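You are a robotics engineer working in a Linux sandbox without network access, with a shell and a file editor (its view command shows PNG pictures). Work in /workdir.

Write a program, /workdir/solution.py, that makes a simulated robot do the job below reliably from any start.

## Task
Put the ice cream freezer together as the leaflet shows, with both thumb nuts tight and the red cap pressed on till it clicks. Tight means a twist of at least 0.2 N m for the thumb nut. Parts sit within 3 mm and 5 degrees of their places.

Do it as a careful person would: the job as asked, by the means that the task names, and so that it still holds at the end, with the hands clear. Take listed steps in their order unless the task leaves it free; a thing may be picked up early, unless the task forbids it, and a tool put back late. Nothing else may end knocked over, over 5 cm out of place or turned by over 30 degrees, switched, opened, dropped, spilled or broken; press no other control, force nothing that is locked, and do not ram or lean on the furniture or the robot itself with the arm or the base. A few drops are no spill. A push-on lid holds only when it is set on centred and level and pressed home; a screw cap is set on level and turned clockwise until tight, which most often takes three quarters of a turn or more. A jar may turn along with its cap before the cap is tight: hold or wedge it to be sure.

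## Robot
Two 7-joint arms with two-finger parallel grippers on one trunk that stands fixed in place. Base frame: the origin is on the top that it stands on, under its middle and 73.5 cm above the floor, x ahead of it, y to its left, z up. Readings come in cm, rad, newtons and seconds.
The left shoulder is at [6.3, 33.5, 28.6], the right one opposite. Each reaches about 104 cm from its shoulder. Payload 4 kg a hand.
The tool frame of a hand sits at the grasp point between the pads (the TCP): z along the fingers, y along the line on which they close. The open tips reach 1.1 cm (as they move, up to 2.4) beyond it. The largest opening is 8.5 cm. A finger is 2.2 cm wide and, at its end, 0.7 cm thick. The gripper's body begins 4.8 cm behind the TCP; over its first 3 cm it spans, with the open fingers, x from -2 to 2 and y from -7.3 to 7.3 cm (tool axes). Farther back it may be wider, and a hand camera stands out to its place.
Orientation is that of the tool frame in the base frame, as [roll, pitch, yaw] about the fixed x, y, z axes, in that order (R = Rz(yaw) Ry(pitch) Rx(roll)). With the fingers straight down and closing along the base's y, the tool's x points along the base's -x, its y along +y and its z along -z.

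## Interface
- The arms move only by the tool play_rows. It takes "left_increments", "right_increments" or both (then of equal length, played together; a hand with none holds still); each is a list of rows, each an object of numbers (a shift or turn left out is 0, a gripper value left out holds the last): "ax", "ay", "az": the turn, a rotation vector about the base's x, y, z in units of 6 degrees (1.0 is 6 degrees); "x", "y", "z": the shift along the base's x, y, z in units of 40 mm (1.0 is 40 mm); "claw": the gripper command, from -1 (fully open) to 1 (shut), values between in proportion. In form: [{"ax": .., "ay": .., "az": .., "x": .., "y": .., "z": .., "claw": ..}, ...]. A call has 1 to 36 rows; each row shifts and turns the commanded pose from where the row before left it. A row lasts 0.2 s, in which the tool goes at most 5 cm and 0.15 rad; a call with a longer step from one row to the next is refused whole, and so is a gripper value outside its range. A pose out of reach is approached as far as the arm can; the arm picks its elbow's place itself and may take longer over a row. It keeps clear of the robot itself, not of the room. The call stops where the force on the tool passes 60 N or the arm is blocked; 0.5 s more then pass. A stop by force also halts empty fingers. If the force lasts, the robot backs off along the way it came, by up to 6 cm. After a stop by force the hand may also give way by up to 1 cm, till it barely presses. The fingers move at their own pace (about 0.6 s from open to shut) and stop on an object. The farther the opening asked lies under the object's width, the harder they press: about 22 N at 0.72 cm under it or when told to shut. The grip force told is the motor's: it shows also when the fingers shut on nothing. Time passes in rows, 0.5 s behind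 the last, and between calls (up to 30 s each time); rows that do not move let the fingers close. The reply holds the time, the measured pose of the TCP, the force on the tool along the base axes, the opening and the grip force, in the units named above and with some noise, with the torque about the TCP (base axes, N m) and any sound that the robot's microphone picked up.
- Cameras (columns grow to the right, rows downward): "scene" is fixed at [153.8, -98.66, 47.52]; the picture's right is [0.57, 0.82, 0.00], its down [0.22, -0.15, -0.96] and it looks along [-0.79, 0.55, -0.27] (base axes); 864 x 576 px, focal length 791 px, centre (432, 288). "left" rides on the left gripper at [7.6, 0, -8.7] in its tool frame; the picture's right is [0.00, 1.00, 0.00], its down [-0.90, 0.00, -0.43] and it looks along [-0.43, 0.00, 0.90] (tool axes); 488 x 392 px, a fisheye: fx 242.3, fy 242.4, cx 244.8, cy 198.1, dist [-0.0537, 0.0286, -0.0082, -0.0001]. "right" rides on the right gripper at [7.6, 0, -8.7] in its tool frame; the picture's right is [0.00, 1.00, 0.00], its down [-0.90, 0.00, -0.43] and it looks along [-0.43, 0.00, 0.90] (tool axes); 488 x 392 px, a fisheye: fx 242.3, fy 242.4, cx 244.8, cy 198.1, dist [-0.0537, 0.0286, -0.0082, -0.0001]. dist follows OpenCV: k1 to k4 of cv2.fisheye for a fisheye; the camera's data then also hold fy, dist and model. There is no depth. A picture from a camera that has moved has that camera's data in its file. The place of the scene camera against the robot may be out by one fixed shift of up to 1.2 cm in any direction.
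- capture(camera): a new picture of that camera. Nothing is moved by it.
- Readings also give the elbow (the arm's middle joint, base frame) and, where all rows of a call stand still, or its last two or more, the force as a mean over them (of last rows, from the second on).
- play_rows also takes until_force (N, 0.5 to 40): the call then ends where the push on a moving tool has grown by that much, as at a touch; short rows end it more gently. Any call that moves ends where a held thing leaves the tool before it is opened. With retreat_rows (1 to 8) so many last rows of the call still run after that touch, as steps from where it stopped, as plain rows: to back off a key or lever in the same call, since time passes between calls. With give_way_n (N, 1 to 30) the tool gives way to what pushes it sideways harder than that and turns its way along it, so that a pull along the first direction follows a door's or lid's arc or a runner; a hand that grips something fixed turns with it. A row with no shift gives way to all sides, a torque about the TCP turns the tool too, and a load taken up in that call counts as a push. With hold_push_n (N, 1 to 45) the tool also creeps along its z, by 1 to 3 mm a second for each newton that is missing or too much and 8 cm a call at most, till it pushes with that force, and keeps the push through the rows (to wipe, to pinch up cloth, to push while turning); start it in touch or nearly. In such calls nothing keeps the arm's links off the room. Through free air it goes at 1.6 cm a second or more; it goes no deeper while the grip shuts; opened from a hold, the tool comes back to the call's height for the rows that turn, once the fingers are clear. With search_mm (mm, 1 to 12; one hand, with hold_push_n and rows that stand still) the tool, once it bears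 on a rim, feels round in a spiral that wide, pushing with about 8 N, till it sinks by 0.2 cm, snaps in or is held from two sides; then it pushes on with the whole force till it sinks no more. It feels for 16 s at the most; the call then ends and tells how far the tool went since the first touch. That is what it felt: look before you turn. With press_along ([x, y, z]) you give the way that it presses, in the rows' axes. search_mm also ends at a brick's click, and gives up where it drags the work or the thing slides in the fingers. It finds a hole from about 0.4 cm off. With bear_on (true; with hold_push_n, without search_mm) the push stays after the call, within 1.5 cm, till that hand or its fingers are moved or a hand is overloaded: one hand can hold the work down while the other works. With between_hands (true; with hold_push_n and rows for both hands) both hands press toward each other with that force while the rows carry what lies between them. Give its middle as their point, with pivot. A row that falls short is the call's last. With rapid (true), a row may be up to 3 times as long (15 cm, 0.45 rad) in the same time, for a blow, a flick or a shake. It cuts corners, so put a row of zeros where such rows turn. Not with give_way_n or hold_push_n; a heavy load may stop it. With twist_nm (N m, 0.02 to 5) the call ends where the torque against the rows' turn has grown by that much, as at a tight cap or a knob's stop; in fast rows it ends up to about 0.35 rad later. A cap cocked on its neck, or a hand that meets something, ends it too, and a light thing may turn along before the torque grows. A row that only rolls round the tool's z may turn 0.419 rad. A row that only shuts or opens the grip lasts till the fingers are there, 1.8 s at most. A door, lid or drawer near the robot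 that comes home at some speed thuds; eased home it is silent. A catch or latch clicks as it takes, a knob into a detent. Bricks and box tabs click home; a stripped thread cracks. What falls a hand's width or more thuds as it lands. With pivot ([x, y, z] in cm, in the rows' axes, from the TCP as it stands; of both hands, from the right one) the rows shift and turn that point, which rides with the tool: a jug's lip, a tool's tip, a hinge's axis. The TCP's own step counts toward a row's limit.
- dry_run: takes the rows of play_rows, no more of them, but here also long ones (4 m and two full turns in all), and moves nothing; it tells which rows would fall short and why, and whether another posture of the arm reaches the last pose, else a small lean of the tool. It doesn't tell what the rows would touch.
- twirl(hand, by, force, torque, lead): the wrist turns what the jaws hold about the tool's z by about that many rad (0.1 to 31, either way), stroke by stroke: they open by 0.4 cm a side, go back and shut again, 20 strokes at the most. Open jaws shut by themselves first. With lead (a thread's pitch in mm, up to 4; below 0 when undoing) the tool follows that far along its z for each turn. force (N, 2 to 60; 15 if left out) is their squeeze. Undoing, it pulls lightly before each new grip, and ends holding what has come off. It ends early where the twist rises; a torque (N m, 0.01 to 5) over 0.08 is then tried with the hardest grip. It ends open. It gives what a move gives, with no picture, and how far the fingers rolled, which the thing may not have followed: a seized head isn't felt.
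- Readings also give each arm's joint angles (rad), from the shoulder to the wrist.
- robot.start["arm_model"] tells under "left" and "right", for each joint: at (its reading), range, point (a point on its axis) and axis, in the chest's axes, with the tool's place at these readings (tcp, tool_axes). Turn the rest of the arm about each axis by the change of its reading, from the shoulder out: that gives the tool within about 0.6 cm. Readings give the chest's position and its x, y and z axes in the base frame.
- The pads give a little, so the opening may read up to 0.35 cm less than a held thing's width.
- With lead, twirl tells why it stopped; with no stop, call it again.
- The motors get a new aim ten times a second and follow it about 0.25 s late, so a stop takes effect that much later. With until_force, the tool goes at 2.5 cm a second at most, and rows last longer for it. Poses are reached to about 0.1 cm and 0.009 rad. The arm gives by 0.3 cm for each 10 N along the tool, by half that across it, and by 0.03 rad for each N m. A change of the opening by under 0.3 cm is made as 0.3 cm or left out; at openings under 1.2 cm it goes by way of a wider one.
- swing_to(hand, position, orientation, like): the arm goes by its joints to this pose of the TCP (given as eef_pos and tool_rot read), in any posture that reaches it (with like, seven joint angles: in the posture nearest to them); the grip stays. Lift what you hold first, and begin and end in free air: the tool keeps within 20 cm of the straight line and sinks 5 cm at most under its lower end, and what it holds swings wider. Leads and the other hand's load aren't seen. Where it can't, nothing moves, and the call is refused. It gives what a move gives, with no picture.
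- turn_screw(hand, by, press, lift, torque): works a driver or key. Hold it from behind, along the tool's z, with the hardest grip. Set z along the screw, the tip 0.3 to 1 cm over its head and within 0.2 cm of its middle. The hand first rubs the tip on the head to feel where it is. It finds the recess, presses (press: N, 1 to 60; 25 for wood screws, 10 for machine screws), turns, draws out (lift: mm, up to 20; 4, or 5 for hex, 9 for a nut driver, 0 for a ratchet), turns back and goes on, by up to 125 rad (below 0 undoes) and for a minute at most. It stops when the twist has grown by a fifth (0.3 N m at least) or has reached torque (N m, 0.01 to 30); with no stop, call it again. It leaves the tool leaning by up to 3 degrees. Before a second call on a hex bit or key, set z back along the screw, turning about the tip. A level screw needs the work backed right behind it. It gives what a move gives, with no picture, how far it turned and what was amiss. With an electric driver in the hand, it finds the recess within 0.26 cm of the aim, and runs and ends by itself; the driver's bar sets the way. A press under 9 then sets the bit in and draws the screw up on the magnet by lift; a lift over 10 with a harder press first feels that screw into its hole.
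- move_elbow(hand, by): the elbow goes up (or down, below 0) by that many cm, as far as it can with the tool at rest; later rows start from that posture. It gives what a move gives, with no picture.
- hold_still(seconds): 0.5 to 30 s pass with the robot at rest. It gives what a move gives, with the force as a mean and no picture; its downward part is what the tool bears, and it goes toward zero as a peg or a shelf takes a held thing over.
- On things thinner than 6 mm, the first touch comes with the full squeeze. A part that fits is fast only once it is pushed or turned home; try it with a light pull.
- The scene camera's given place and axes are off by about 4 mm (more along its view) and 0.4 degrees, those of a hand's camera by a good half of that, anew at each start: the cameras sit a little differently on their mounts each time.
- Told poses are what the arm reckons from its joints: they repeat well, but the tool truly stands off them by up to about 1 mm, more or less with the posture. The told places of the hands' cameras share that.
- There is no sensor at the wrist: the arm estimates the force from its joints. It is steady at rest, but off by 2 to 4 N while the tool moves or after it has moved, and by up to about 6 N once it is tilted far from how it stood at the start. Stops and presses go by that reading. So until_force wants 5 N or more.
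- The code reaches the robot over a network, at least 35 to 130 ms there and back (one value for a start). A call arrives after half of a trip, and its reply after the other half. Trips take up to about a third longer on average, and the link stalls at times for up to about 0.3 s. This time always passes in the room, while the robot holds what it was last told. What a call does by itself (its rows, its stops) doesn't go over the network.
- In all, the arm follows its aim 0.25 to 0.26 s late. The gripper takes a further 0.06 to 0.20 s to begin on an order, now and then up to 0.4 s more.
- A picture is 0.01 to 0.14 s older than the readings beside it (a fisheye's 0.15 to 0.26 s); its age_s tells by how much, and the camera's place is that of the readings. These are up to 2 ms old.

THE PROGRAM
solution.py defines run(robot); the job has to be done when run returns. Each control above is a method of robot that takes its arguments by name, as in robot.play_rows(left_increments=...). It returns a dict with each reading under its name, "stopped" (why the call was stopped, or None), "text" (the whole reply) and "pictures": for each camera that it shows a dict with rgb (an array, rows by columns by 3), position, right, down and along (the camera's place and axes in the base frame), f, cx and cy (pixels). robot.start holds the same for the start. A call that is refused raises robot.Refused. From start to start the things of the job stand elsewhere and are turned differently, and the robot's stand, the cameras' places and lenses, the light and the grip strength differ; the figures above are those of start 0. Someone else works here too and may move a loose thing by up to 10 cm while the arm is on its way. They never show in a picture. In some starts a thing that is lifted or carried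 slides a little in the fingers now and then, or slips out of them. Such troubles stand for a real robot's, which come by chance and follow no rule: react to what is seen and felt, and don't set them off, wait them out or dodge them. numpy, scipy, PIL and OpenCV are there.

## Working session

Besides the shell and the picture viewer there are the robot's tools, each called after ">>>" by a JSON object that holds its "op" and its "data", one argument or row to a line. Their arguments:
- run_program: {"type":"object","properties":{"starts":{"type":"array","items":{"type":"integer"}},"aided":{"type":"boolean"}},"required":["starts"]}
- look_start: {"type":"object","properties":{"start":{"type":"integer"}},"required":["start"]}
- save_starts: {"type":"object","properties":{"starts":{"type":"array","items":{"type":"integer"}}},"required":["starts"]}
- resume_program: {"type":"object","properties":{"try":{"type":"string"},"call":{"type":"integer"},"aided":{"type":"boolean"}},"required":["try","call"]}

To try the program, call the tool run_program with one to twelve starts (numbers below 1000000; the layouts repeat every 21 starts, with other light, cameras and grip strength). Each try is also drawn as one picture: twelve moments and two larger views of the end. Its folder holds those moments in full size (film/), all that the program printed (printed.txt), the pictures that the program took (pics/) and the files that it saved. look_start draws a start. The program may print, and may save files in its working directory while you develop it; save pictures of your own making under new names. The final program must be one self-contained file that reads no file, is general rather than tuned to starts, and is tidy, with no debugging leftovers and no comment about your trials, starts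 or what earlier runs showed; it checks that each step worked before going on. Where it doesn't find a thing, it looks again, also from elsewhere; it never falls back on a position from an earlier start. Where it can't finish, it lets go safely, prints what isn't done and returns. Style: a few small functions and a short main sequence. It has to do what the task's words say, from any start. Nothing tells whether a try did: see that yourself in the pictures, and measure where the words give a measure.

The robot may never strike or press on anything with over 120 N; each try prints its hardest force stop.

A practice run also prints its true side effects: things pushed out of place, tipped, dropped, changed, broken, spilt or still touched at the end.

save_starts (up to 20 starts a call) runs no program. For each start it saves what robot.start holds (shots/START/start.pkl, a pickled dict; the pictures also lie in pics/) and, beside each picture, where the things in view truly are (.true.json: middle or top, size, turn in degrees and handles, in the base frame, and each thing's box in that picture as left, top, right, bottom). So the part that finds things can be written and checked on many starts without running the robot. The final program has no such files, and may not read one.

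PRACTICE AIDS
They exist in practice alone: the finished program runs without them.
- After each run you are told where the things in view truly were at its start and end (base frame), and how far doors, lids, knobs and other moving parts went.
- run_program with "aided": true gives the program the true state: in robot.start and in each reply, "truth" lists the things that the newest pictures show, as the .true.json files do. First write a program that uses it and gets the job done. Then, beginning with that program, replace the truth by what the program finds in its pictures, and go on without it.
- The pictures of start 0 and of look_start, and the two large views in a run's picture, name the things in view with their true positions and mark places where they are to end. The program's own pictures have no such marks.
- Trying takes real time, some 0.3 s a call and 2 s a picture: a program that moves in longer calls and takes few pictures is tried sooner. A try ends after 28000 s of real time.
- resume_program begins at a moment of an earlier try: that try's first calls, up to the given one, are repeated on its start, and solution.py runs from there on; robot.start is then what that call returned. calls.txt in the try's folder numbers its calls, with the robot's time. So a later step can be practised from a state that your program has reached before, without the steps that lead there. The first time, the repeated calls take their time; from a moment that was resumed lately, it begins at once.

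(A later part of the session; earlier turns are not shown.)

>>> {"op": "run_program", "data": {
  "starts": [22,24,25,26,38,21,29,31,33,37,40,41],
  "aided": true
}}

```text
start 22: the program ran to its end; ended at 1632 s after 615 calls; force stops 0; side effects: none; picture: runs/032_start22/film.png
truly, at the start (base frame, cm): pine freezer tub middle [48.1, -16.5, 10.0], turned 0.0 degrees; cream can middle [29.5, -10.2, 7.3], turned 97.0 degrees; dasher middle [-3.3, -15.8, 2.0], turned 100.0 degrees; can lid middle [19.2, -31.0, 2.4], turned 0.0 degrees; top bridge middle [71.9, -23.8, 2.3], turned 0.0 degrees; freezer crank middle [71.5, -31.8, 4.1], turned -54.0 degrees; thumb nut middle [44.0, -33.0, 2.0], turned 119.0 degrees; thumb nut middle [50.6, -34.7, 2.0], turned 66.0 degrees; crank cap middle [57.4, -28.8, 2.1], turned 67.0 degrees; blue pastry board middle [48.1, -20.5, 0.6], turned 0.0 degrees; leaflet middle [69.3, 13.1, 13.3], turned -4.0 degrees
truly, at the end (base frame, cm): pine freezer tub middle [48.1, -16.4, 10.0], turned 0.0 degrees; cream can middle [48.0, -16.3, 8.7], turned 50.0 degrees; dasher middle [48.1, -16.3, 12.1], turned -180.0 degrees; can lid middle [48.1, -16.2, 15.2], turned 91.0 degrees; top bridge middle [48.1, -16.3, 17.5], turned 0.0 degrees; freezer crank middle [51.5, -16.2, 21.3], turned 1.0 degrees; thumb nut middle [58.0, -16.3, 18.1], turned 117.0 degrees; thumb nut middle [38.2, -16.4, 18.1], turned 75.0 degrees; crank cap middle [48.2, -16.2, 21.2], turned 141.0 degrees; mill crank middle [33.0, 45.9, 39.7], turned to 0.0 degrees (shut 0.0, open 360.0); blue pastry board middle [48.1, -20.5, 0.6], turned 0.0 degrees; hand coffee mill middle [33.0, 52.0, 26.5], turned -90.0 degrees; mortar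 middle [61.0, 49.0, 20.3], turned 90.0 degrees
truly, parts that move: mill crank turns from 0 (shut) to 360 (open) degrees: 0 at the start, 0 to 0 on the way, 0 at the end; grounds drawer slides from 0 (shut) to 80 (open) mm: -0 at the start, -0 to -0 on the way, -0 at the end
The freezer is put together.

start 24: the program ran to its end; ended at 1719 s after 653 calls; force stops 0; side effects: none; picture: runs/032_start24/film.png
truly, at the start (base frame, cm): pine freezer tub middle [48.6, -24.1, 10.0], turned 83.0 degrees; cream can middle [32.2, -10.1, 7.3], turned -3.0 degrees; dasher middle [1.5, -22.3, 2.0], turned -93.0 degrees; can lid middle [22.0, -31.3, 2.4], turned 0.0 degrees; top bridge middle [74.8, -18.5, 2.3], turned -143.0 degrees; freezer crank middle [64.9, -34.3, 4.1], turned -132.0 degrees; thumb nut middle [81.5, -38.6, 1.1], turned -46.0 degrees; thumb nut middle [90.3, -33.1, 0.8], turned -143.0 degrees; crank cap middle [32.6, -27.4, 2.1], turned -179.0 degrees; blue pastry board middle [51.0, -21.0, 0.6], turned 0.0 degrees; leaflet middle [78.0, 14.4, 13.3], turned -8.0 degrees
truly, at the end (base frame, cm): pine freezer tub middle [48.4, -24.0, 10.0], turned 82.0 degrees; cream can middle [48.3, -24.0, 8.7], turned -34.0 degrees; can lid middle [48.2, -24.0, 15.2], turned -8.0 degrees; top bridge middle [48.3, -24.0, 17.5], turned -98.0 degrees; freezer crank middle [47.8, -27.2, 21.3], turned -98.0 degrees; thumb nut middle [47.0, -33.8, 18.1], turned 3.0 degrees; thumb nut middle [49.7, -14.2, 18.1], turned -78.0 degrees; crank cap middle [48.2, -24.1, 21.2], turned -143.0 degrees; mill crank middle [43.0, 45.9, 39.7], turned to 0.0 degrees (shut 0.0, open 360.0); blue pastry board middle [51.0, -21.0, 0.6], turned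 0.0 degrees; hand coffee mill middle [43.0, 52.0, 26.5], turned -90.0 degrees
truly, parts that move: mill crank turns from 0 (shut) to 360 (open) degrees: 0 at the start, 0 to 0 on the way, 0 at the end; grounds drawer slides from 0 (shut) to 80 (open) mm: -0 at the start, -0 to -0 on the way, -0 at the end
The freezer is put together.

start 25: the program ran to its end; ended at 1985 s after 728 calls; force stops 0; side effects: churn crank on the floor; picture: runs/032_start25/film.png
truly, at the start (base frame, cm): pine freezer tub middle [52.9, -14.6, 10.0], turned 1.0 degrees; cream can middle [49.5, -29.1, 7.3], turned -88.0 degrees; dasher middle [27.7, -17.2, 10.3], turned -52.0 degrees; can lid middle [20.2, -33.3, 2.2], turned -142.0 degrees; top bridge middle [76.8, -21.8, 2.3], turned 1.0 degrees; freezer crank middle [91.7, -31.2, 1.8], turned 54.0 degrees; thumb nut middle [74.0, -36.4, 1.3], turned 87.0 degrees; thumb nut middle [57.9, -34.1, 2.0], turned -108.0 degrees; crank cap middle [37.8, -25.5, 2.1], turned -174.0 degrees; leaflet middle [74.3, 16.3, 13.3], turned 7.0 degrees; blue pastry board middle [52.9, -18.6, 0.6], turned 1.0 degrees; mill crank middle [43.0, 45.9, 39.7], turned to 0.0 degrees (shut 0.0, open 360.0)
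truly, at the end (base frame, cm): pine freezer tub middle [52.5, -14.5, 10.0], turned 0.0 degrees; cream can middle [52.5, -14.5, 8.7], turned -76.0 degrees; dasher middle [52.5, -14.4, 12.1], turned 176.0 degrees; can lid middle [52.6, -14.4, 15.2], turned -117.0 degrees; top bridge middle [52.4, -14.4, 17.5], turned 0.0 degrees; freezer crank middle [143.7, -48.0, -72.2], turned 178.0 degrees; thumb nut middle [62.4, -14.5, 18.1], turned 100.0 degrees; thumb nut middle [42.6, -14.5, 18.1], turned -89.0 degrees; crank cap middle [37.8, -25.5, 2.1], turned -174.0 degrees; mill crank middle [43.0, 45.9, 39.7], turned to 0.0 degrees (shut 0.0, open 360.0); blue pastry board middle [53.0, -18.6, 0.6], turned 1.0 degrees; hand coffee mill middle [43.0, 52.0, 26.5], turned -90.0 degrees
truly, parts that move: mill crank turns from 0 (shut) to 360 (open) degrees: 0 at the start, 0 to 0 on the way, 0 at the end; grounds drawer slides from 0 (shut) to 80 (open) mm: -0 at the start, -0 to -0 on the way, -0 at the end
crank: it slipped out of the fingers; trying again
Stopped, as the crank was not found. Not fitted: crank, red cap.

start 26: the program ran to its end; ended at 2412 s after 883 calls; force stops 0; side effects: none; picture: runs/032_start26/film.png
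truly, at the start (base frame, cm): pine freezer tub middle [64.0, -11.6, 10.0], turned 5.0 degrees; cream can middle [38.9, -20.6, 7.3], turned 154.0 degrees; dasher middle [26.8, -8.1, 10.3], turned 150.0 degrees; can lid middle [16.4, -23.5, 2.4], turned 180.0 degrees; top bridge middle [73.3, -25.3, 2.3], turned -2.0 degrees; freezer crank middle [81.7, -36.3, 4.1], turned -91.0 degrees; thumb nut middle [62.5, -39.5, 1.3], turned -111.0 degrees; thumb nut middle [56.9, -33.5, 2.0], turned 165.0 degrees; crank cap middle [41.9, -29.1, 2.1], turned -20.0 degrees; leaflet middle [66.5, 15.5, 13.3], turned -16.0 degrees; blue pastry board middle [49.6, -21.0, 0.6], turned -2.0 degrees
truly, at the end (base frame, cm): pine freezer tub middle [64.0, -11.7, 10.0], turned 2.0 degrees; cream can middle [63.9, -11.7, 8.7], turned 97.0 degrees; dasher middle [64.0, -11.8, 12.1], turned -179.0 degrees; can lid middle [64.0, -11.7, 15.2], turned 167.0 degrees; top bridge middle [63.9, -11.7, 17.5], turned 2.0 degrees; freezer crank middle [67.2, -11.7, 21.3], turned 1.0 degrees; thumb nut middle [54.1, -12.1, 18.1], turned 93.0 degrees; thumb nut middle [73.9, -11.4, 18.1], turned -137.0 degrees; crank cap middle [64.0, -11.8, 21.2], turned 23.0 degrees; blue pastry board middle [49.6, -21.0, 0.6], turned -2.0 degrees; leaflet middle [66.5, 15.5, 13.3], turned -16.0 degrees; hand coffee mill middle [43.0, 52.0, 26.5], turned -90.0 degrees; grounds drawer middle [40.7, 52.0, 19.8], slid to -0.0 (shut 0.0, open 8.0)
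truly, parts that move: mill crank turns from 0 (shut) to 360 (open) degrees: 0 at the start, 0 to 0 on the way, 0 at the end; grounds drawer slides from 0 (shut) to 80 (open) mm: -0 at the start, -0 to -0 on the way, -0 at the end
can: there is no way to grip it; trying again
can: there is no way to grip it; trying again
can: there is no way to grip it; trying again
can: there is no way to grip it; trying again
can: there is no way to grip it; trying again
can: there is no way to grip it; trying again
can: there is no way to grip it; trying again
lid: it slipped out of the fingers; trying again
lid: it slipped out of the fingers; trying again
The freezer is put together.

start 38: the program ran to its end; ended at 1660 s after 620 calls; force stops 0; side effects: none; picture: runs/032_start38/film.png
truly, at the start (base frame, cm): pine freezer tub middle [52.4, -17.0, 10.0], turned -2.0 degrees; cream can middle [33.9, -20.9, 7.3], turned -157.0 degrees; dasher middle [21.3, -14.5, 10.3], turned -115.0 degrees; can lid middle [19.0, -30.6, 2.4], turned -144.0 degrees; top bridge middle [77.6, -20.5, 2.3], turned 148.0 degrees; freezer crank middle [91.5, -33.9, 1.8], turned -61.0 degrees; thumb nut middle [73.2, -39.2, 1.0], turned -141.0 degrees; thumb nut middle [62.2, -38.7, 1.3], turned -55.0 degrees; crank cap middle [42.9, -31.1, 2.1], turned -134.0 degrees; blue pastry board middle [52.3, -21.0, 0.6], turned -2.0 degrees; leaflet middle [71.7, 15.4, 13.3], turned 4.0 degrees
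truly, at the end (base frame, cm): pine freezer tub middle [52.3, -16.7, 10.0], turned -3.0 degrees; cream can middle [52.3, -16.6, 8.7], turned 160.0 degrees; dasher middle [52.4, -16.6, 12.1], turned 177.0 degrees; can lid middle [52.4, -16.6, 15.2], turned -152.0 degrees; top bridge middle [52.4, -16.7, 17.5], turned 177.0 degrees; freezer crank middle [55.6, -16.7, 21.3], turned -2.0 degrees; thumb nut middle [42.4, -16.2, 18.1], turned -68.0 degrees; thumb nut middle [62.2, -17.2, 18.1], turned 17.0 degrees; crank cap middle [52.4, -16.6, 21.2], turned -110.0 degrees; mill crank middle [43.0, 45.9, 39.7], turned to 0.0 degrees (shut 0.0, open 360.0); blue pastry board middle [52.3, -21.0, 0.6], turned -2.0 degrees; hand coffee mill middle [43.0, 52.0, 26.5], turned -90.0 degrees; grounds drawer middle [40.7, 52.0, 19.8], slid to -0.0 (shut 0.0, open 8.0); leaflet middle [71.7, 15.4, 13.3], turned 4.0 degrees
truly, parts that move: mill crank turns from 0 (shut) to 360 (open) degrees: 0 at the start, 0 to 0 on the way, 0 at the end; grounds drawer slides from 0 (shut) to 80 (open) mm: -0 at the start, -0 to -0 on the way, -0 at the end
The freezer is put together.

start 21: the program ran to its end; ended at 1856 s after 735 calls; force stops 0; side effects: none; picture: runs/032_start21/film.png
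truly, at the start (base frame, cm): pine freezer tub middle [51.0, -17.0, 10.0], turned 0.0 degrees; cream can middle [31.0, -12.5, 7.3], turned 179.0 degrees; dasher middle [19.3, -13.5, 10.3], turned 28.0 degrees; can lid middle [19.0, -30.6, 2.4], turned -67.0 degrees; top bridge middle [75.2, -21.8, 2.3], turned -21.0 degrees; freezer crank middle [89.9, -36.9, 1.6], turned 66.0 degrees; thumb nut middle [37.9, -37.4, 2.0], turned -166.0 degrees; thumb nut middle [79.1, -37.0, 2.0], turned -47.0 degrees; crank cap middle [33.2, -28.8, 2.1], turned -40.0 degrees; blue pastry board middle [51.0, -21.0, 0.6], turned 0.0 degrees; leaflet middle [64.3, 14.0, 13.3], turned -12.0 degrees
truly, at the end (base frame, cm): pine freezer tub middle [50.7, -16.9, 10.0], turned -2.0 degrees; cream can middle [50.8, -16.9, 8.7], turned 128.0 degrees; dasher middle [50.9, -16.9, 12.1], turned -3.0 degrees; can lid middle [50.8, -16.9, 15.2], turned -125.0 degrees; top bridge middle [50.8, -16.9, 17.5], turned -2.0 degrees; freezer crank middle [47.7, -16.7, 21.3], turned 177.0 degrees; thumb nut middle [60.6, -17.3, 18.1], turned -163.0 degrees; thumb nut middle [40.8, -16.6, 18.1], turned 9.0 degrees; crank cap middle [50.9, -16.8, 21.2], turned -33.0 degrees; mill crank middle [43.0, 45.9, 39.7], turned to 0.0 degrees (shut 0.0, open 360.0); blue pastry board middle [51.0, -21.0, 0.6], turned 0.0 degrees; hand coffee mill middle [43.0, 52.0, 26.5], turned -90.0 degrees; grounds drawer middle [40.7, 52.0, 19.8], slid to -0.0 (shut 0.0, open 8.0); caddy knob middle [59.0, -22.5, -10.3], turned 0.0 degrees; salt shaker middle [71.0, -21.5, -9.1], turned 0.0 degrees; leaflet middle [64.3, 14.0, 13.3], turned -12.0 degrees
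truly, parts that move: mill crank turns from 0 (shut) to 360 (open) degrees: 0 at the start, 0 to 0 on the way, 0 at the end; grounds drawer slides from 0 (shut) to 80 (open) mm: -0 at the start, -0 to -0 on the way, -0 at the end
lid: it slipped out of the fingers; trying again
lid: the fingers did not close on it as they should; trying again
lid: it slipped out of the fingers; trying again
The freezer is put together.

start 29: the program ran to its end; ended at 1806 s after 690 calls; force stops 0; side effects: none; picture: runs/032_start29/film.png
truly, at the start (base frame, cm): pine freezer tub middle [52.3, -17.4, 10.0], turned 0.0 degrees; cream can middle [33.4, -18.0, 7.3], turned 90.0 degrees; dasher middle [19.5, -17.3, 10.3], turned 154.0 degrees; can lid middle [17.6, -34.5, 2.2], turned -102.0 degrees; top bridge middle [87.9, -26.3, 2.3], turned 88.0 degrees; freezer crank middle [71.6, -37.4, 4.1], turned 6.0 degrees; thumb nut middle [76.2, -31.5, 2.0], turned -169.0 degrees; thumb nut middle [73.7, -19.6, 2.0], turned 37.0 degrees; crank cap middle [42.7, -28.3, 2.1], turned 170.0 degrees; blue pastry board middle [52.3, -21.4, 0.6], turned 0.0 degrees; leaflet middle [75.8, 12.8, 13.3], turned -1.0 degrees
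truly, at the end (base frame, cm): pine freezer tub middle [52.0, -17.2, 10.0], turned 0.0 degrees; cream can middle [51.9, -17.1, 8.7], turned 52.0 degrees; dasher middle [51.9, -17.1, 12.1], turned 180.0 degrees; can lid middle [51.9, -17.1, 15.2], turned -96.0 degrees; top bridge middle [51.9, -17.2, 17.5], turned 180.0 degrees; freezer crank middle [55.2, -17.1, 21.3], turned -1.0 degrees; thumb nut middle [42.1, -17.1, 18.1], turned 158.0 degrees; thumb nut middle [61.9, -17.3, 18.1], turned 40.0 degrees; crank cap middle [52.0, -17.1, 21.2], turned -140.0 degrees; mill crank middle [43.0, 45.9, 39.7], turned to 0.0 degrees (shut 0.0, open 360.0); blue pastry board middle [52.3, -21.3, 0.6], turned 0.0 degrees; hand coffee mill middle [43.0, 52.0, 26.5], turned -90.0 degrees; grounds drawer middle [40.7, 52.0, 19.8], slid to -0.0 (shut 0.0, open 8.0); leaflet middle [75.8, 12.8, 13.3], turned -1.0 degrees
truly, parts that move: mill crank turns from 0 (shut) to 360 (open) degrees: 0 at the start, 0 to 0 on the way, 0 at the end; grounds drawer slides from 0 (shut) to 80 (open) mm: -0 at the start, -0 to -0 on the way, -0 at the end
can: it slipped out of the fingers; trying again
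bridge: it slipped out of the fingers; trying again
first thumb nut: it slipped out of the fingers; trying again
The freezer is put together.

start 31: the program ran to its end; ended at 1705 s after 664 calls; force stops 0; side effects: none; picture: runs/032_start31/film.png
truly, at the start (base frame, cm): pine freezer tub middle [55.2, -17.3, 10.0], turned 2.0 degrees; cream can middle [36.6, -30.1, 7.3], turned -28.0 degrees; dasher middle [24.2, -15.0, 10.3], turned 163.0 degrees; can lid middle [18.1, -32.5, 2.1], turned 99.0 degrees; top bridge middle [84.5, -16.1, 2.3], turned 23.0 degrees; freezer crank middle [87.7, -31.4, 4.1], turned -91.0 degrees; thumb nut middle [64.3, -34.8, 2.0], turned 60.0 degrees; thumb nut middle [75.9, -36.5, 2.0], turned -13.0 degrees; crank cap middle [52.6, -28.9, 2.1], turned 38.0 degrees; leaflet middle [70.2, 14.5, 13.3], turned -12.0 degrees; blue pastry board middle [55.3, -21.3, 0.6], turned 2.0 degrees; mill crank middle [43.0, 45.9, 39.7], turned to 0.0 degrees (shut 0.0, open 360.0)
truly, at the end (base frame, cm): pine freezer tub middle [54.9, -17.5, 10.0], turned 0.0 degrees; cream can middle [55.0, -17.5, 8.7], turned -59.0 degrees; dasher middle [55.0, -17.6, 12.1], turned -179.0 degrees; can lid middle [55.0, -17.6, 15.2], turned 73.0 degrees; top bridge middle [55.0, -17.5, 17.5], turned 0.0 degrees; freezer crank middle [58.3, -17.6, 21.3], turned 1.0 degrees; thumb nut middle [64.8, -17.4, 18.1], turned 39.0 degrees; thumb nut middle [45.0, -17.5, 18.1], turned -2.0 degrees; crank cap middle [55.0, -17.6, 21.2], turned 38.0 degrees; mill crank middle [43.0, 45.9, 39.7], turned to 0.0 degrees (shut 0.0, open 360.0); blue pastry board middle [55.3, -21.3, 0.6], turned 2.0 degrees; hand coffee mill middle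 [43.0, 52.0, 26.5], turned -90.0 degrees; leaflet middle [70.2, 14.5, 13.3], turned -12.0 degrees
truly, parts that move: mill crank turns from 0 (shut) to 360 (open) degrees: 0 at the start, 0 to 0 on the way, 0 at the end; grounds drawer slides from 0 (shut) to 80 (open) mm: -0 at the start, -0 to -0 on the way, -0 at the end
lid: it is no longer where it was; trying again
The freezer is put together.

start 33: the program ran to its end; ended at 1496 s after 552 calls; force stops 0; side effects: none; picture: runs/032_start33/film.png
truly, at the start (base frame, cm): pine freezer tub middle [47.6, -14.4, 10.0], turned 92.0 degrees; cream can middle [29.7, -20.4, 7.3], turned 1.0 degrees; dasher middle [24.2, -9.6, 10.3], turned 73.0 degrees; can lid middle [11.2, -20.2, 2.1], turned 91.0 degrees; top bridge middle [69.7, -19.4, 2.3], turned -156.0 degrees; freezer crank middle [74.6, -31.5, 4.1], turned 89.0 degrees; thumb nut middle [51.4, -35.8, 2.0], turned 148.0 degrees; thumb nut middle [42.8, -34.5, 2.0], turned -114.0 degrees; crank cap middle [36.1, -31.3, 2.1], turned -93.0 degrees; leaflet middle [68.8, 13.7, 13.3], turned -13.0 degrees; blue pastry board middle [48.7, -20.5, 0.6], turned 1.0 degrees
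truly, at the end (base frame, cm): pine freezer tub middle [47.5, -14.4, 10.0], turned 90.0 degrees; cream can middle [47.5, -14.4, 8.7], turned -29.0 degrees; dasher middle [47.4, -14.5, 12.1], turned 90.0 degrees; can lid middle [47.4, -14.5, 15.2], turned 60.0 degrees; top bridge middle [47.4, -14.4, 17.5], turned -90.0 degrees; freezer crank middle [47.5, -11.3, 21.3], turned 90.0 degrees; thumb nut middle [47.5, -24.3, 18.1], turned 135.0 degrees; thumb nut middle [47.5, -4.5, 18.1], turned -100.0 degrees; crank cap middle [47.4, -14.5, 21.2], turned -70.0 degrees; mill crank middle [38.0, 45.9, 39.7], turned to 0.0 degrees (shut 0.0, open 360.0); blue pastry board middle [48.7, -20.5, 0.6], turned 1.0 degrees; hand coffee mill middle [38.0, 52.0, 26.5], turned -90.0 degrees; grounds drawer middle [35.7, 52.0, 19.8], slid to -0.0 (shut 0.0, open 8.0); mortar middle [66.0, 49.0, 20.3], turned 90.0 degrees; leaflet middle [68.8, 13.7, 13.3], turned -13.0 degrees
truly, parts that move: mill crank turns from 0 (shut) to 360 (open) degrees: 0 at the start, 0 to 0 on the way, 0 at the end; grounds drawer slides from 0 (shut) to 80 (open) mm: -0 at the start, -0 to -0 on the way, -0 at the end
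can: the fingers did not close on it as they should; trying again
The freezer is put together.

start 37: the program ran to its end; ended at 1901 s after 697 calls; force stops 0; side effects: none; picture: runs/032_start37/film.png
truly, at the start (base frame, cm): pine freezer tub middle [57.3, -16.2, 10.0], turned -3.0 degrees; cream can middle [38.1, -18.7, 7.3], turned -3.0 degrees; dasher middle [24.6, -13.8, 10.3], turned -159.0 degrees; can lid middle [25.2, -30.2, 2.4], turned -136.0 degrees; top bridge middle [87.1, -26.0, 2.3], turned -169.0 degrees; freezer crank middle [84.8, -35.7, 4.1], turned 56.0 degrees; thumb nut middle [42.8, -33.2, 2.0], turned -56.0 degrees; thumb nut middle [58.3, -32.5, 2.0], turned 153.0 degrees; crank cap middle [39.2, -12.0, 2.1], turned -91.0 degrees; leaflet middle [68.4, 14.9, 13.3], turned -2.0 degrees; blue pastry board middle [57.1, -20.2, 0.6], turned -3.0 degrees
truly, at the end (base frame, cm): pine freezer tub middle [57.1, -15.5, 10.0], turned -5.0 degrees; cream can middle [57.1, -15.4, 8.7], turned -41.0 degrees; dasher middle [57.2, -15.4, 12.1], turned 175.0 degrees; can lid middle [57.2, -15.4, 15.2], turned 134.0 degrees; top bridge middle [57.1, -15.4, 17.5], turned -5.0 degrees; freezer crank middle [54.0, -15.1, 21.3], turned 175.0 degrees; thumb nut middle [67.0, -16.4, 18.1], turned -50.0 degrees; thumb nut middle [47.3, -14.6, 18.1], turned -21.0 degrees; crank cap middle [57.2, -15.4, 21.2], turned -115.0 degrees; mill crank middle [43.0, 45.9, 39.7], turned to 0.0 degrees (shut 0.0, open 360.0); blue pastry board middle [57.1, -20.2, 0.6], turned -3.0 degrees; hand coffee mill middle [43.0, 52.0, 26.5], turned -90.0 degrees; grounds drawer middle [40.8, 52.0, 19.8], slid to -0.0 (shut 0.0, open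 8.0); leaflet middle [68.4, 14.9, 13.3], turned -2.0 degrees
truly, parts that move: mill crank turns from 0 (shut) to 360 (open) degrees: 0 at the start, 0 to 0 on the way, 0 at the end; grounds drawer slides from 0 (shut) to 80 (open) mm: -0 at the start, -0 to -0 on the way, -0 at the end
second thumb nut: it slipped out of the fingers; trying again
second thumb nut: the fingers did not close on it as they should; trying again
The freezer is put together.

start 40: the program ran to its end; ended at 1259 s after 544 calls; force stops 0; side effects: churn nut0 on the floor; picture: runs/032_start40/film.png
truly, at the start (base frame, cm): pine freezer tub middle [45.2, -15.8, 10.0], turned -93.0 degrees; cream can middle [30.4, -19.9, 7.3], turned -1.0 degrees; dasher middle [-1.7, -17.1, 2.0], turned -115.0 degrees; can lid middle [20.5, -32.9, 2.4], turned 42.0 degrees; top bridge middle [78.9, -22.8, 2.3], turned 156.0 degrees; freezer crank middle [90.4, -33.7, 2.9], turned -66.0 degrees; thumb nut middle [55.9, -35.9, 2.0], turned 158.0 degrees; thumb nut middle [66.8, -36.2, 2.0], turned -25.0 degrees; crank cap middle [33.7, -10.5, 2.1], turned 129.0 degrees; leaflet middle [80.6, 10.7, 13.3], turned -4.0 degrees; blue pastry board middle [49.4, -20.8, 0.6], turned -1.0 degrees
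truly, at the end (base frame, cm): pine freezer tub middle [45.2, -15.8, 10.0], turned -93.0 degrees; cream can middle [45.2, -15.9, 8.7], turned -26.0 degrees; dasher middle [45.3, -15.9, 12.1], turned -93.0 degrees; can lid middle [45.3, -15.9, 15.2], turned 81.0 degrees; top bridge middle [45.2, -15.9, 17.5], turned -92.0 degrees; freezer crank middle [90.4, -33.7, 2.9], turned -66.0 degrees; thumb nut middle [37.5, -139.6, -72.2], turned -133.0 degrees; thumb nut middle [66.8, -36.2, 2.0], turned -25.0 degrees; crank cap middle [33.7, -10.5, 2.1], turned 129.0 degrees; mill crank middle [43.0, 45.9, 39.7], turned to 0.0 degrees (shut 0.0, open 360.0); blue pastry board middle [49.4, -20.8, 0.6], turned -1.0 degrees; hand coffee mill middle [43.0, 52.0, 26.5], turned -90.0 degrees; grounds drawer middle [40.7, 52.0, 19.8], slid to -0.0 (shut 0.0, open 8.0)
truly, parts that move: mill crank turns from 0 (shut) to 360 (open) degrees: 0 at the start, 0 to 0 on the way, 0 at the end; grounds drawer slides from 0 (shut) to 80 (open) mm: -0 at the start, -0 to -0 on the way, -0 at the end
first thumb nut: it slipped out of the fingers; trying again
Stopped, as the first thumb nut was not found. Not fitted: first thumb nut, second thumb nut, crank, red cap.

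start 41: the program ran to its end; ended at 1787 s after 683 calls; force stops 0; side effects: none; picture: runs/032_start41/film.png
truly, at the start (base frame, cm): pine freezer tub middle [51.7, -16.0, 10.0], turned -1.0 degrees; cream can middle [31.8, -13.5, 7.3], turned -78.0 degrees; dasher middle [3.6, -24.8, 2.0], turned 122.0 degrees; can lid middle [18.8, -30.3, 2.4], turned 65.0 degrees; top bridge middle [77.8, -21.9, 2.3], turned -2.0 degrees; freezer crank middle [82.4, -31.1, 4.1], turned -28.0 degrees; thumb nut middle [61.8, -32.7, 2.0], turned 11.0 degrees; thumb nut middle [70.5, -38.7, 0.8], turned 88.0 degrees; crank cap middle [52.8, -30.0, 2.1], turned 119.0 degrees; blue pastry board middle [51.6, -20.0, 0.6], turned -1.0 degrees; leaflet middle [73.9, 12.0, 13.3], turned 4.0 degrees
truly, at the end (base frame, cm): pine freezer tub middle [51.2, -16.0, 10.0], turned -5.0 degrees; cream can middle [51.3, -16.0, 8.7], turned -130.0 degrees; can lid middle [51.4, -16.0, 15.2], turned 63.0 degrees; top bridge middle [51.3, -16.0, 17.5], turned -5.0 degrees; freezer crank middle [54.6, -16.3, 21.3], turned -5.0 degrees; thumb nut middle [41.3, -15.2, 18.1], turned 24.0 degrees; thumb nut middle [61.1, -16.8, 18.1], turned 125.0 degrees; crank cap middle [51.4, -16.0, 21.2], turned 88.0 degrees; mill crank middle [43.0, 45.9, 39.7], turned to 0.0 degrees (shut 0.0, open 360.0); blue pastry board middle [51.6, -20.0, 0.6], turned -1.0 degrees; hand coffee mill middle [43.0, 52.0, 26.5], turned -90.0 degrees
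truly, parts that move: mill crank turns from 0 (shut) to 360 (open) degrees: 0 at the start, 0 to 0 on the way, 0 at the end; grounds drawer slides from 0 (shut) to 80 (open) mm: -0 at the start, -0 to -0 on the way, -0 at the end
bridge: it slipped out of the fingers; trying again
crank: it slipped out of the fingers; trying again
The freezer is put together.
```

```bash
cd /workdir && ls && wc -l src/*.py && python tools/sum.py '032_start25' | tail -40 && python tools/sum.py '032_start40' | tail -40
```

```text
data
dev
pics
runs
shots
solution.py
src
start0
tmp
tools
  265 src/a_geometry.py
  130 src/b_parts.py
  287 src/c_vision.py
  113 src/d_arm.py
  158 src/e_cell.py
  124 src/f_scout.py
  139 src/g_hand.py
  189 src/h_job.py
 1405 total
798s #377 ~ twirl ['fingers rolled: 14.992', 'strokes: 6'] 
864s #378 ~ twirl ['fingers rolled: 14.137', 'strokes: 6'] 
927s #379 ~ twirl ['fingers rolled: 8.762', 'strokes: 5'] the twist at the wrist rose to the torque asked for
980s #380 ~ twirl ['fingers rolled: 0.401', 'strokes: 1'] 
986s #381 ~ twirl ['fingers rolled: 0.017', 'strokes: 2'] the twist at the wrist rose to the torque asked for
1013s #392 is_seated True off seat [-0. -0.05 -0.72] off tub [-9.91 -0.01]
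1013s #392 > fit second thumb nut
1044s #404 choose_grasp ((2835), False) cost 0.0 lean 45 tool tilt 44 q [-0.4 1.4 -0. 0.5 -0.7 1.5 -1.1]
1078s #418 > set_down
1131s #437 choose_grasp ((2160), True) cost 0.0 lean 0 tool tilt 0 q [0.8 0.6 0. 2.2 -0. 0.4 -0.]
      pecks: 18.7 18.0
1201s #477 is_seated True off seat [-0.01 0.06 -0.03] off tub [9.89 -0.02]
1201s #477 > tighten second thumb nut
1217s #489 ~ twirl ['fingers rolled: 14.992', 'strokes: 6'] 
1279s #490 ~ twirl ['fingers rolled: 14.992', 'strokes: 6'] 
1351s #491 ~ twirl ['fingers rolled: 6.999', 'strokes: 4'] the twist at the wrist rose to the torque asked for
1392s #492 ~ twirl ['fingers rolled: 0.401', 'strokes: 1'] 
1397s #493 ~ twirl ['fingers rolled: 0.017', 'strokes: 2'] the twist at the wrist rose to the torque asked for
1419s #501 is_seated True off seat [-0.06 -0.07 -0.65] off tub [9.85 -0.1]
1419s #501 > fit crank
1440s #511 choose_grasp ((4610), False) cost 6.0 lean 90 tool tilt 48 q [-0.3 1.4 -0. 0.6 -0.9 1. -1.5]
1457s #521 > set_down
1457s #522 ~ play_rows ['heard: thud'] stopped in row 10 (right hand): the held thing left the tool; the commanded pose is now the measured one
1460s #522 ! set_down it slipped out of the fingers
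1460s #522 > get_clear
1460s #523 ~ play_rows ['heard: thud'] 
   #538 search q 0.18 fit 0.44/152 p104-106 crank [75.56 -20.06 5.7] tilt 115.2 yaw 83.1 | err [-68.14 27.94 77.9] true tilt 84 yaw 178.0
   #567 search q 0.33 fit 0.68/92 p107-114 crank [56.95 -17.43 3.74] tilt 98.1 yaw 82.9 | err [-86.75 30.57 75.94] true tilt 84 yaw 178.0
   #579 search q 0.24 fit 0.49/152 p115-117 crank [57.48 -18.05 4.96] tilt 12.3 yaw 177.7 | err [-86.22 29.95 77.16] true tilt 84 yaw 178.0
   #588 search q 0.28 fit 0.57/152 p118-120 crank [49.83 -11.83 4.99] tilt 12.5 yaw -56.5 | err [-93.87 36.17 77.19] true tilt 84 yaw 178.0
   #601 search q 0.35 fit 0.70/152 p121-123 crank [61.7 -9.1 3.98] tilt 14.6 yaw -3.5 | err [-82. 38.9 76.18] true tilt 84 yaw 178.0
   #627 search q 0.25 fit 0.51/92 p124-131 crank [57.71 -14.55 4.93] tilt 82.3 yaw -178.8 | err [-85.99 33.45 77.13] true tilt 84 yaw 178.0
   #647 search q 0.31 fit 0.62/152 p135-137 crank [53.54 -13.89 4.3] tilt 14.3 yaw -22.8 | err [-90.16 34.11 76.5] true tilt 84 yaw 178.0
   #662 search q 0.35 fit 0.73/152 p138-140 crank [54.97 -18. 6.06] tilt 79.0 yaw 153.0 | err [-88.73 30. 78.26] true tilt 84 yaw 178.0
   #691 search q 0.30 fit 0.36/92 p141-148 crank [50.19 -12.6 14.25] tilt 158.5 yaw 178.4 | err [-93.51 35.4 86.45] true tilt 84 yaw 178.0
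   #700 search q 0.34 fit 0.69/152 p149-151 crank [50.38 -13.9 4.22] tilt 99.9 yaw 64.0 | err [-93.32 34.1 76.42] true tilt 84 yaw 178.0
   #717 search q 0.34 fit 0.72/152 p152-154 crank [48.77 -19.56 5.88] tilt 119.7 yaw 68.0 | err [-94.93 28.44 78.08] true tilt 84 yaw 178.0
   #728 search q 0.29 fit 0.58/152 p155-157 crank [58.29 -7.22 6.04] tilt 42.7 yaw -101.6 | err [-85.41 40.78 78.24] true tilt 84 yaw 178.0
1984s #728 > get_clear
1984s #728 end
75s #40 > fit can
142s #55 choose_grasp ((0), True) cost 0.0 lean 0 tool tilt 0 q [0.4 0.3 0. 2.2 -0. 0.7 1.]
      pecks: 2.51
222s #94 is_seated True off seat [0.08 -0.09 0.04] off tub [0.08 -0.1]
222s #94 > fit dasher
   #112 search q 0.46 fit 0.48/76 p21-23 dasher [-1.66 -17.09 2.35] tilt 102.5 yaw -115.6 | err [0.04 0.01 0.35] true tilt 101 yaw -115.0
262s #112 choose_grasp ((6303), False) cost 4.2 lean 60 tool tilt 43 q [2.5 0.9 0. 2.1 0.3 1. -0.1]
301s #126 > set_down
358s #146 choose_grasp ((2376), True) cost 0.0 lean 0 tool tilt 0 q [0.3 0.8 0. 1.2 -0. 1.2 -0.6]
      pecks: 2.95
441s #185 is_seated True off seat [0.13 0.04 -0.01] off tub [0.2 -0.02]
441s #185 > fit lid
471s #197 choose_grasp ((2580), False) cost 2.4 lean 30 tool tilt 30 q [-0. 0.6 -0. 2.3 -0. 0.7 -0.]
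501s #209 > set_down
544s #226 choose_grasp ((1296), True) cost 0.0 lean 0 tool tilt 0 q [0.9 0.5 0. 2.4 -0. 0.3 0.1]
      pecks: 17.7 17.7 17.7 15.6 14.0
630s #276 is_seated True off seat [-0.02 -0.04 0.01] off tub [0.05 -0.11]
630s #276 > fit bridge
648s #285 choose_grasp ((225), True) cost 0.0 lean 15 tool tilt 15 q [0.2 1.1 0. 0.9 0.2 0.9 -0.7]
      pecks: 18.8 18.5 18.8 16.4
732s #331 is_seated True off seat [0.09 -0. -0.02] off tub [0.08 -0.03]
732s #331 > fit first thumb nut
750s #341 choose_grasp ((4104), True) cost 0.0 lean 0 tool tilt 0 q [-0.1 0.8 -0. 1.7 -0. 0.7 0.1]
766s #352 ~ play_rows ['heard: thud'] stopped in row 5 (right hand): the held thing left the tool; the commanded pose is now the measured one
768s #352 ! sight it slipped out of the fingers
768s #352 > get_clear
768s #353 ~ play_rows ['heard: thud, thud, thud'] 
   #365 search q 0.32 fit 0.60/152 p68-70 first thumb nut [52.26 -18.25 2.25] tilt 140.8 yaw -71.4 | err [-14.54 17.95 0.25] true tilt 0 yaw -25.0
   #376 search q 0.22 fit 0.46/152 p71-73 first thumb nut [47.79 -22.25 2.17] tilt 138.5 yaw -171.9 | err [-19.01 13.95 0.17] true tilt 0 yaw -25.0
   #387 search q 0.36 fit 0.74/152 p74-76 first thumb nut [41.23 -22.73 2.81] tilt 95.0 yaw -166.9 | err [-25.57 13.47 0.81] true tilt 0 yaw -25.0
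   #414 search q 0.30 fit 0.44/92 p77-84 first thumb nut [89.37 -33.16 0.9] tilt 55.9 yaw 121.7 | err [22.57 3.04 -1.1] true tilt 0 yaw -25.0
   #426 search q 0.16 fit 0.40/152 p85-87 first thumb nut [95.24 -44.69 3.6] tilt 54.8 yaw 154.3 | err [28.44 -8.49 1.6] true tilt 0 yaw -25.0
   #457 search q 0.25 fit 0.46/92 p88-95 first thumb nut [-1.82 -42.88 1.05] tilt 38.2 yaw 105.5 | err [-68.62 -6.68 -0.95] true tilt 0 yaw -25.0
   #471 search q 0.14 fit 0.32/152 p96-98 first thumb nut [5.1 -44.41 1.23] tilt 55.1 yaw 84.7 | err [-61.7 -8.21 -0.77] true tilt 0 yaw -25.0
   #504 search q 0.23 fit 0.32/92 p99-106 first thumb nut [73.78 -43.62 1.29] tilt 88.6 yaw -45.7 | err [6.98 -7.42 -0.71] true tilt 0 yaw -25.0
   #518 search q 0.38 fit 0.77/152 p107-109 first thumb nut [66.73 -36.24 1.88] tilt 1.2 yaw 70.9 | err [-0.07 -0.04 -0.12] true tilt 0 yaw -25.0
   #527 search q 0.29 fit 0.55/152 p110-112 first thumb nut [43.95 -4.99 14.66] tilt 55.9 yaw -24.6 | err [-22.85 31.21 12.66] true tilt 0 yaw -25.0
   #542 search q 0.11 fit 0.31/152 p113-115 first thumb nut [32.54 -2.54 1.37] tilt 82.3 yaw -57.8 | err [-34.26 33.66 -0.63] true tilt 0 yaw -25.0
1248s #542 > get_clear
1259s #544 end
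```

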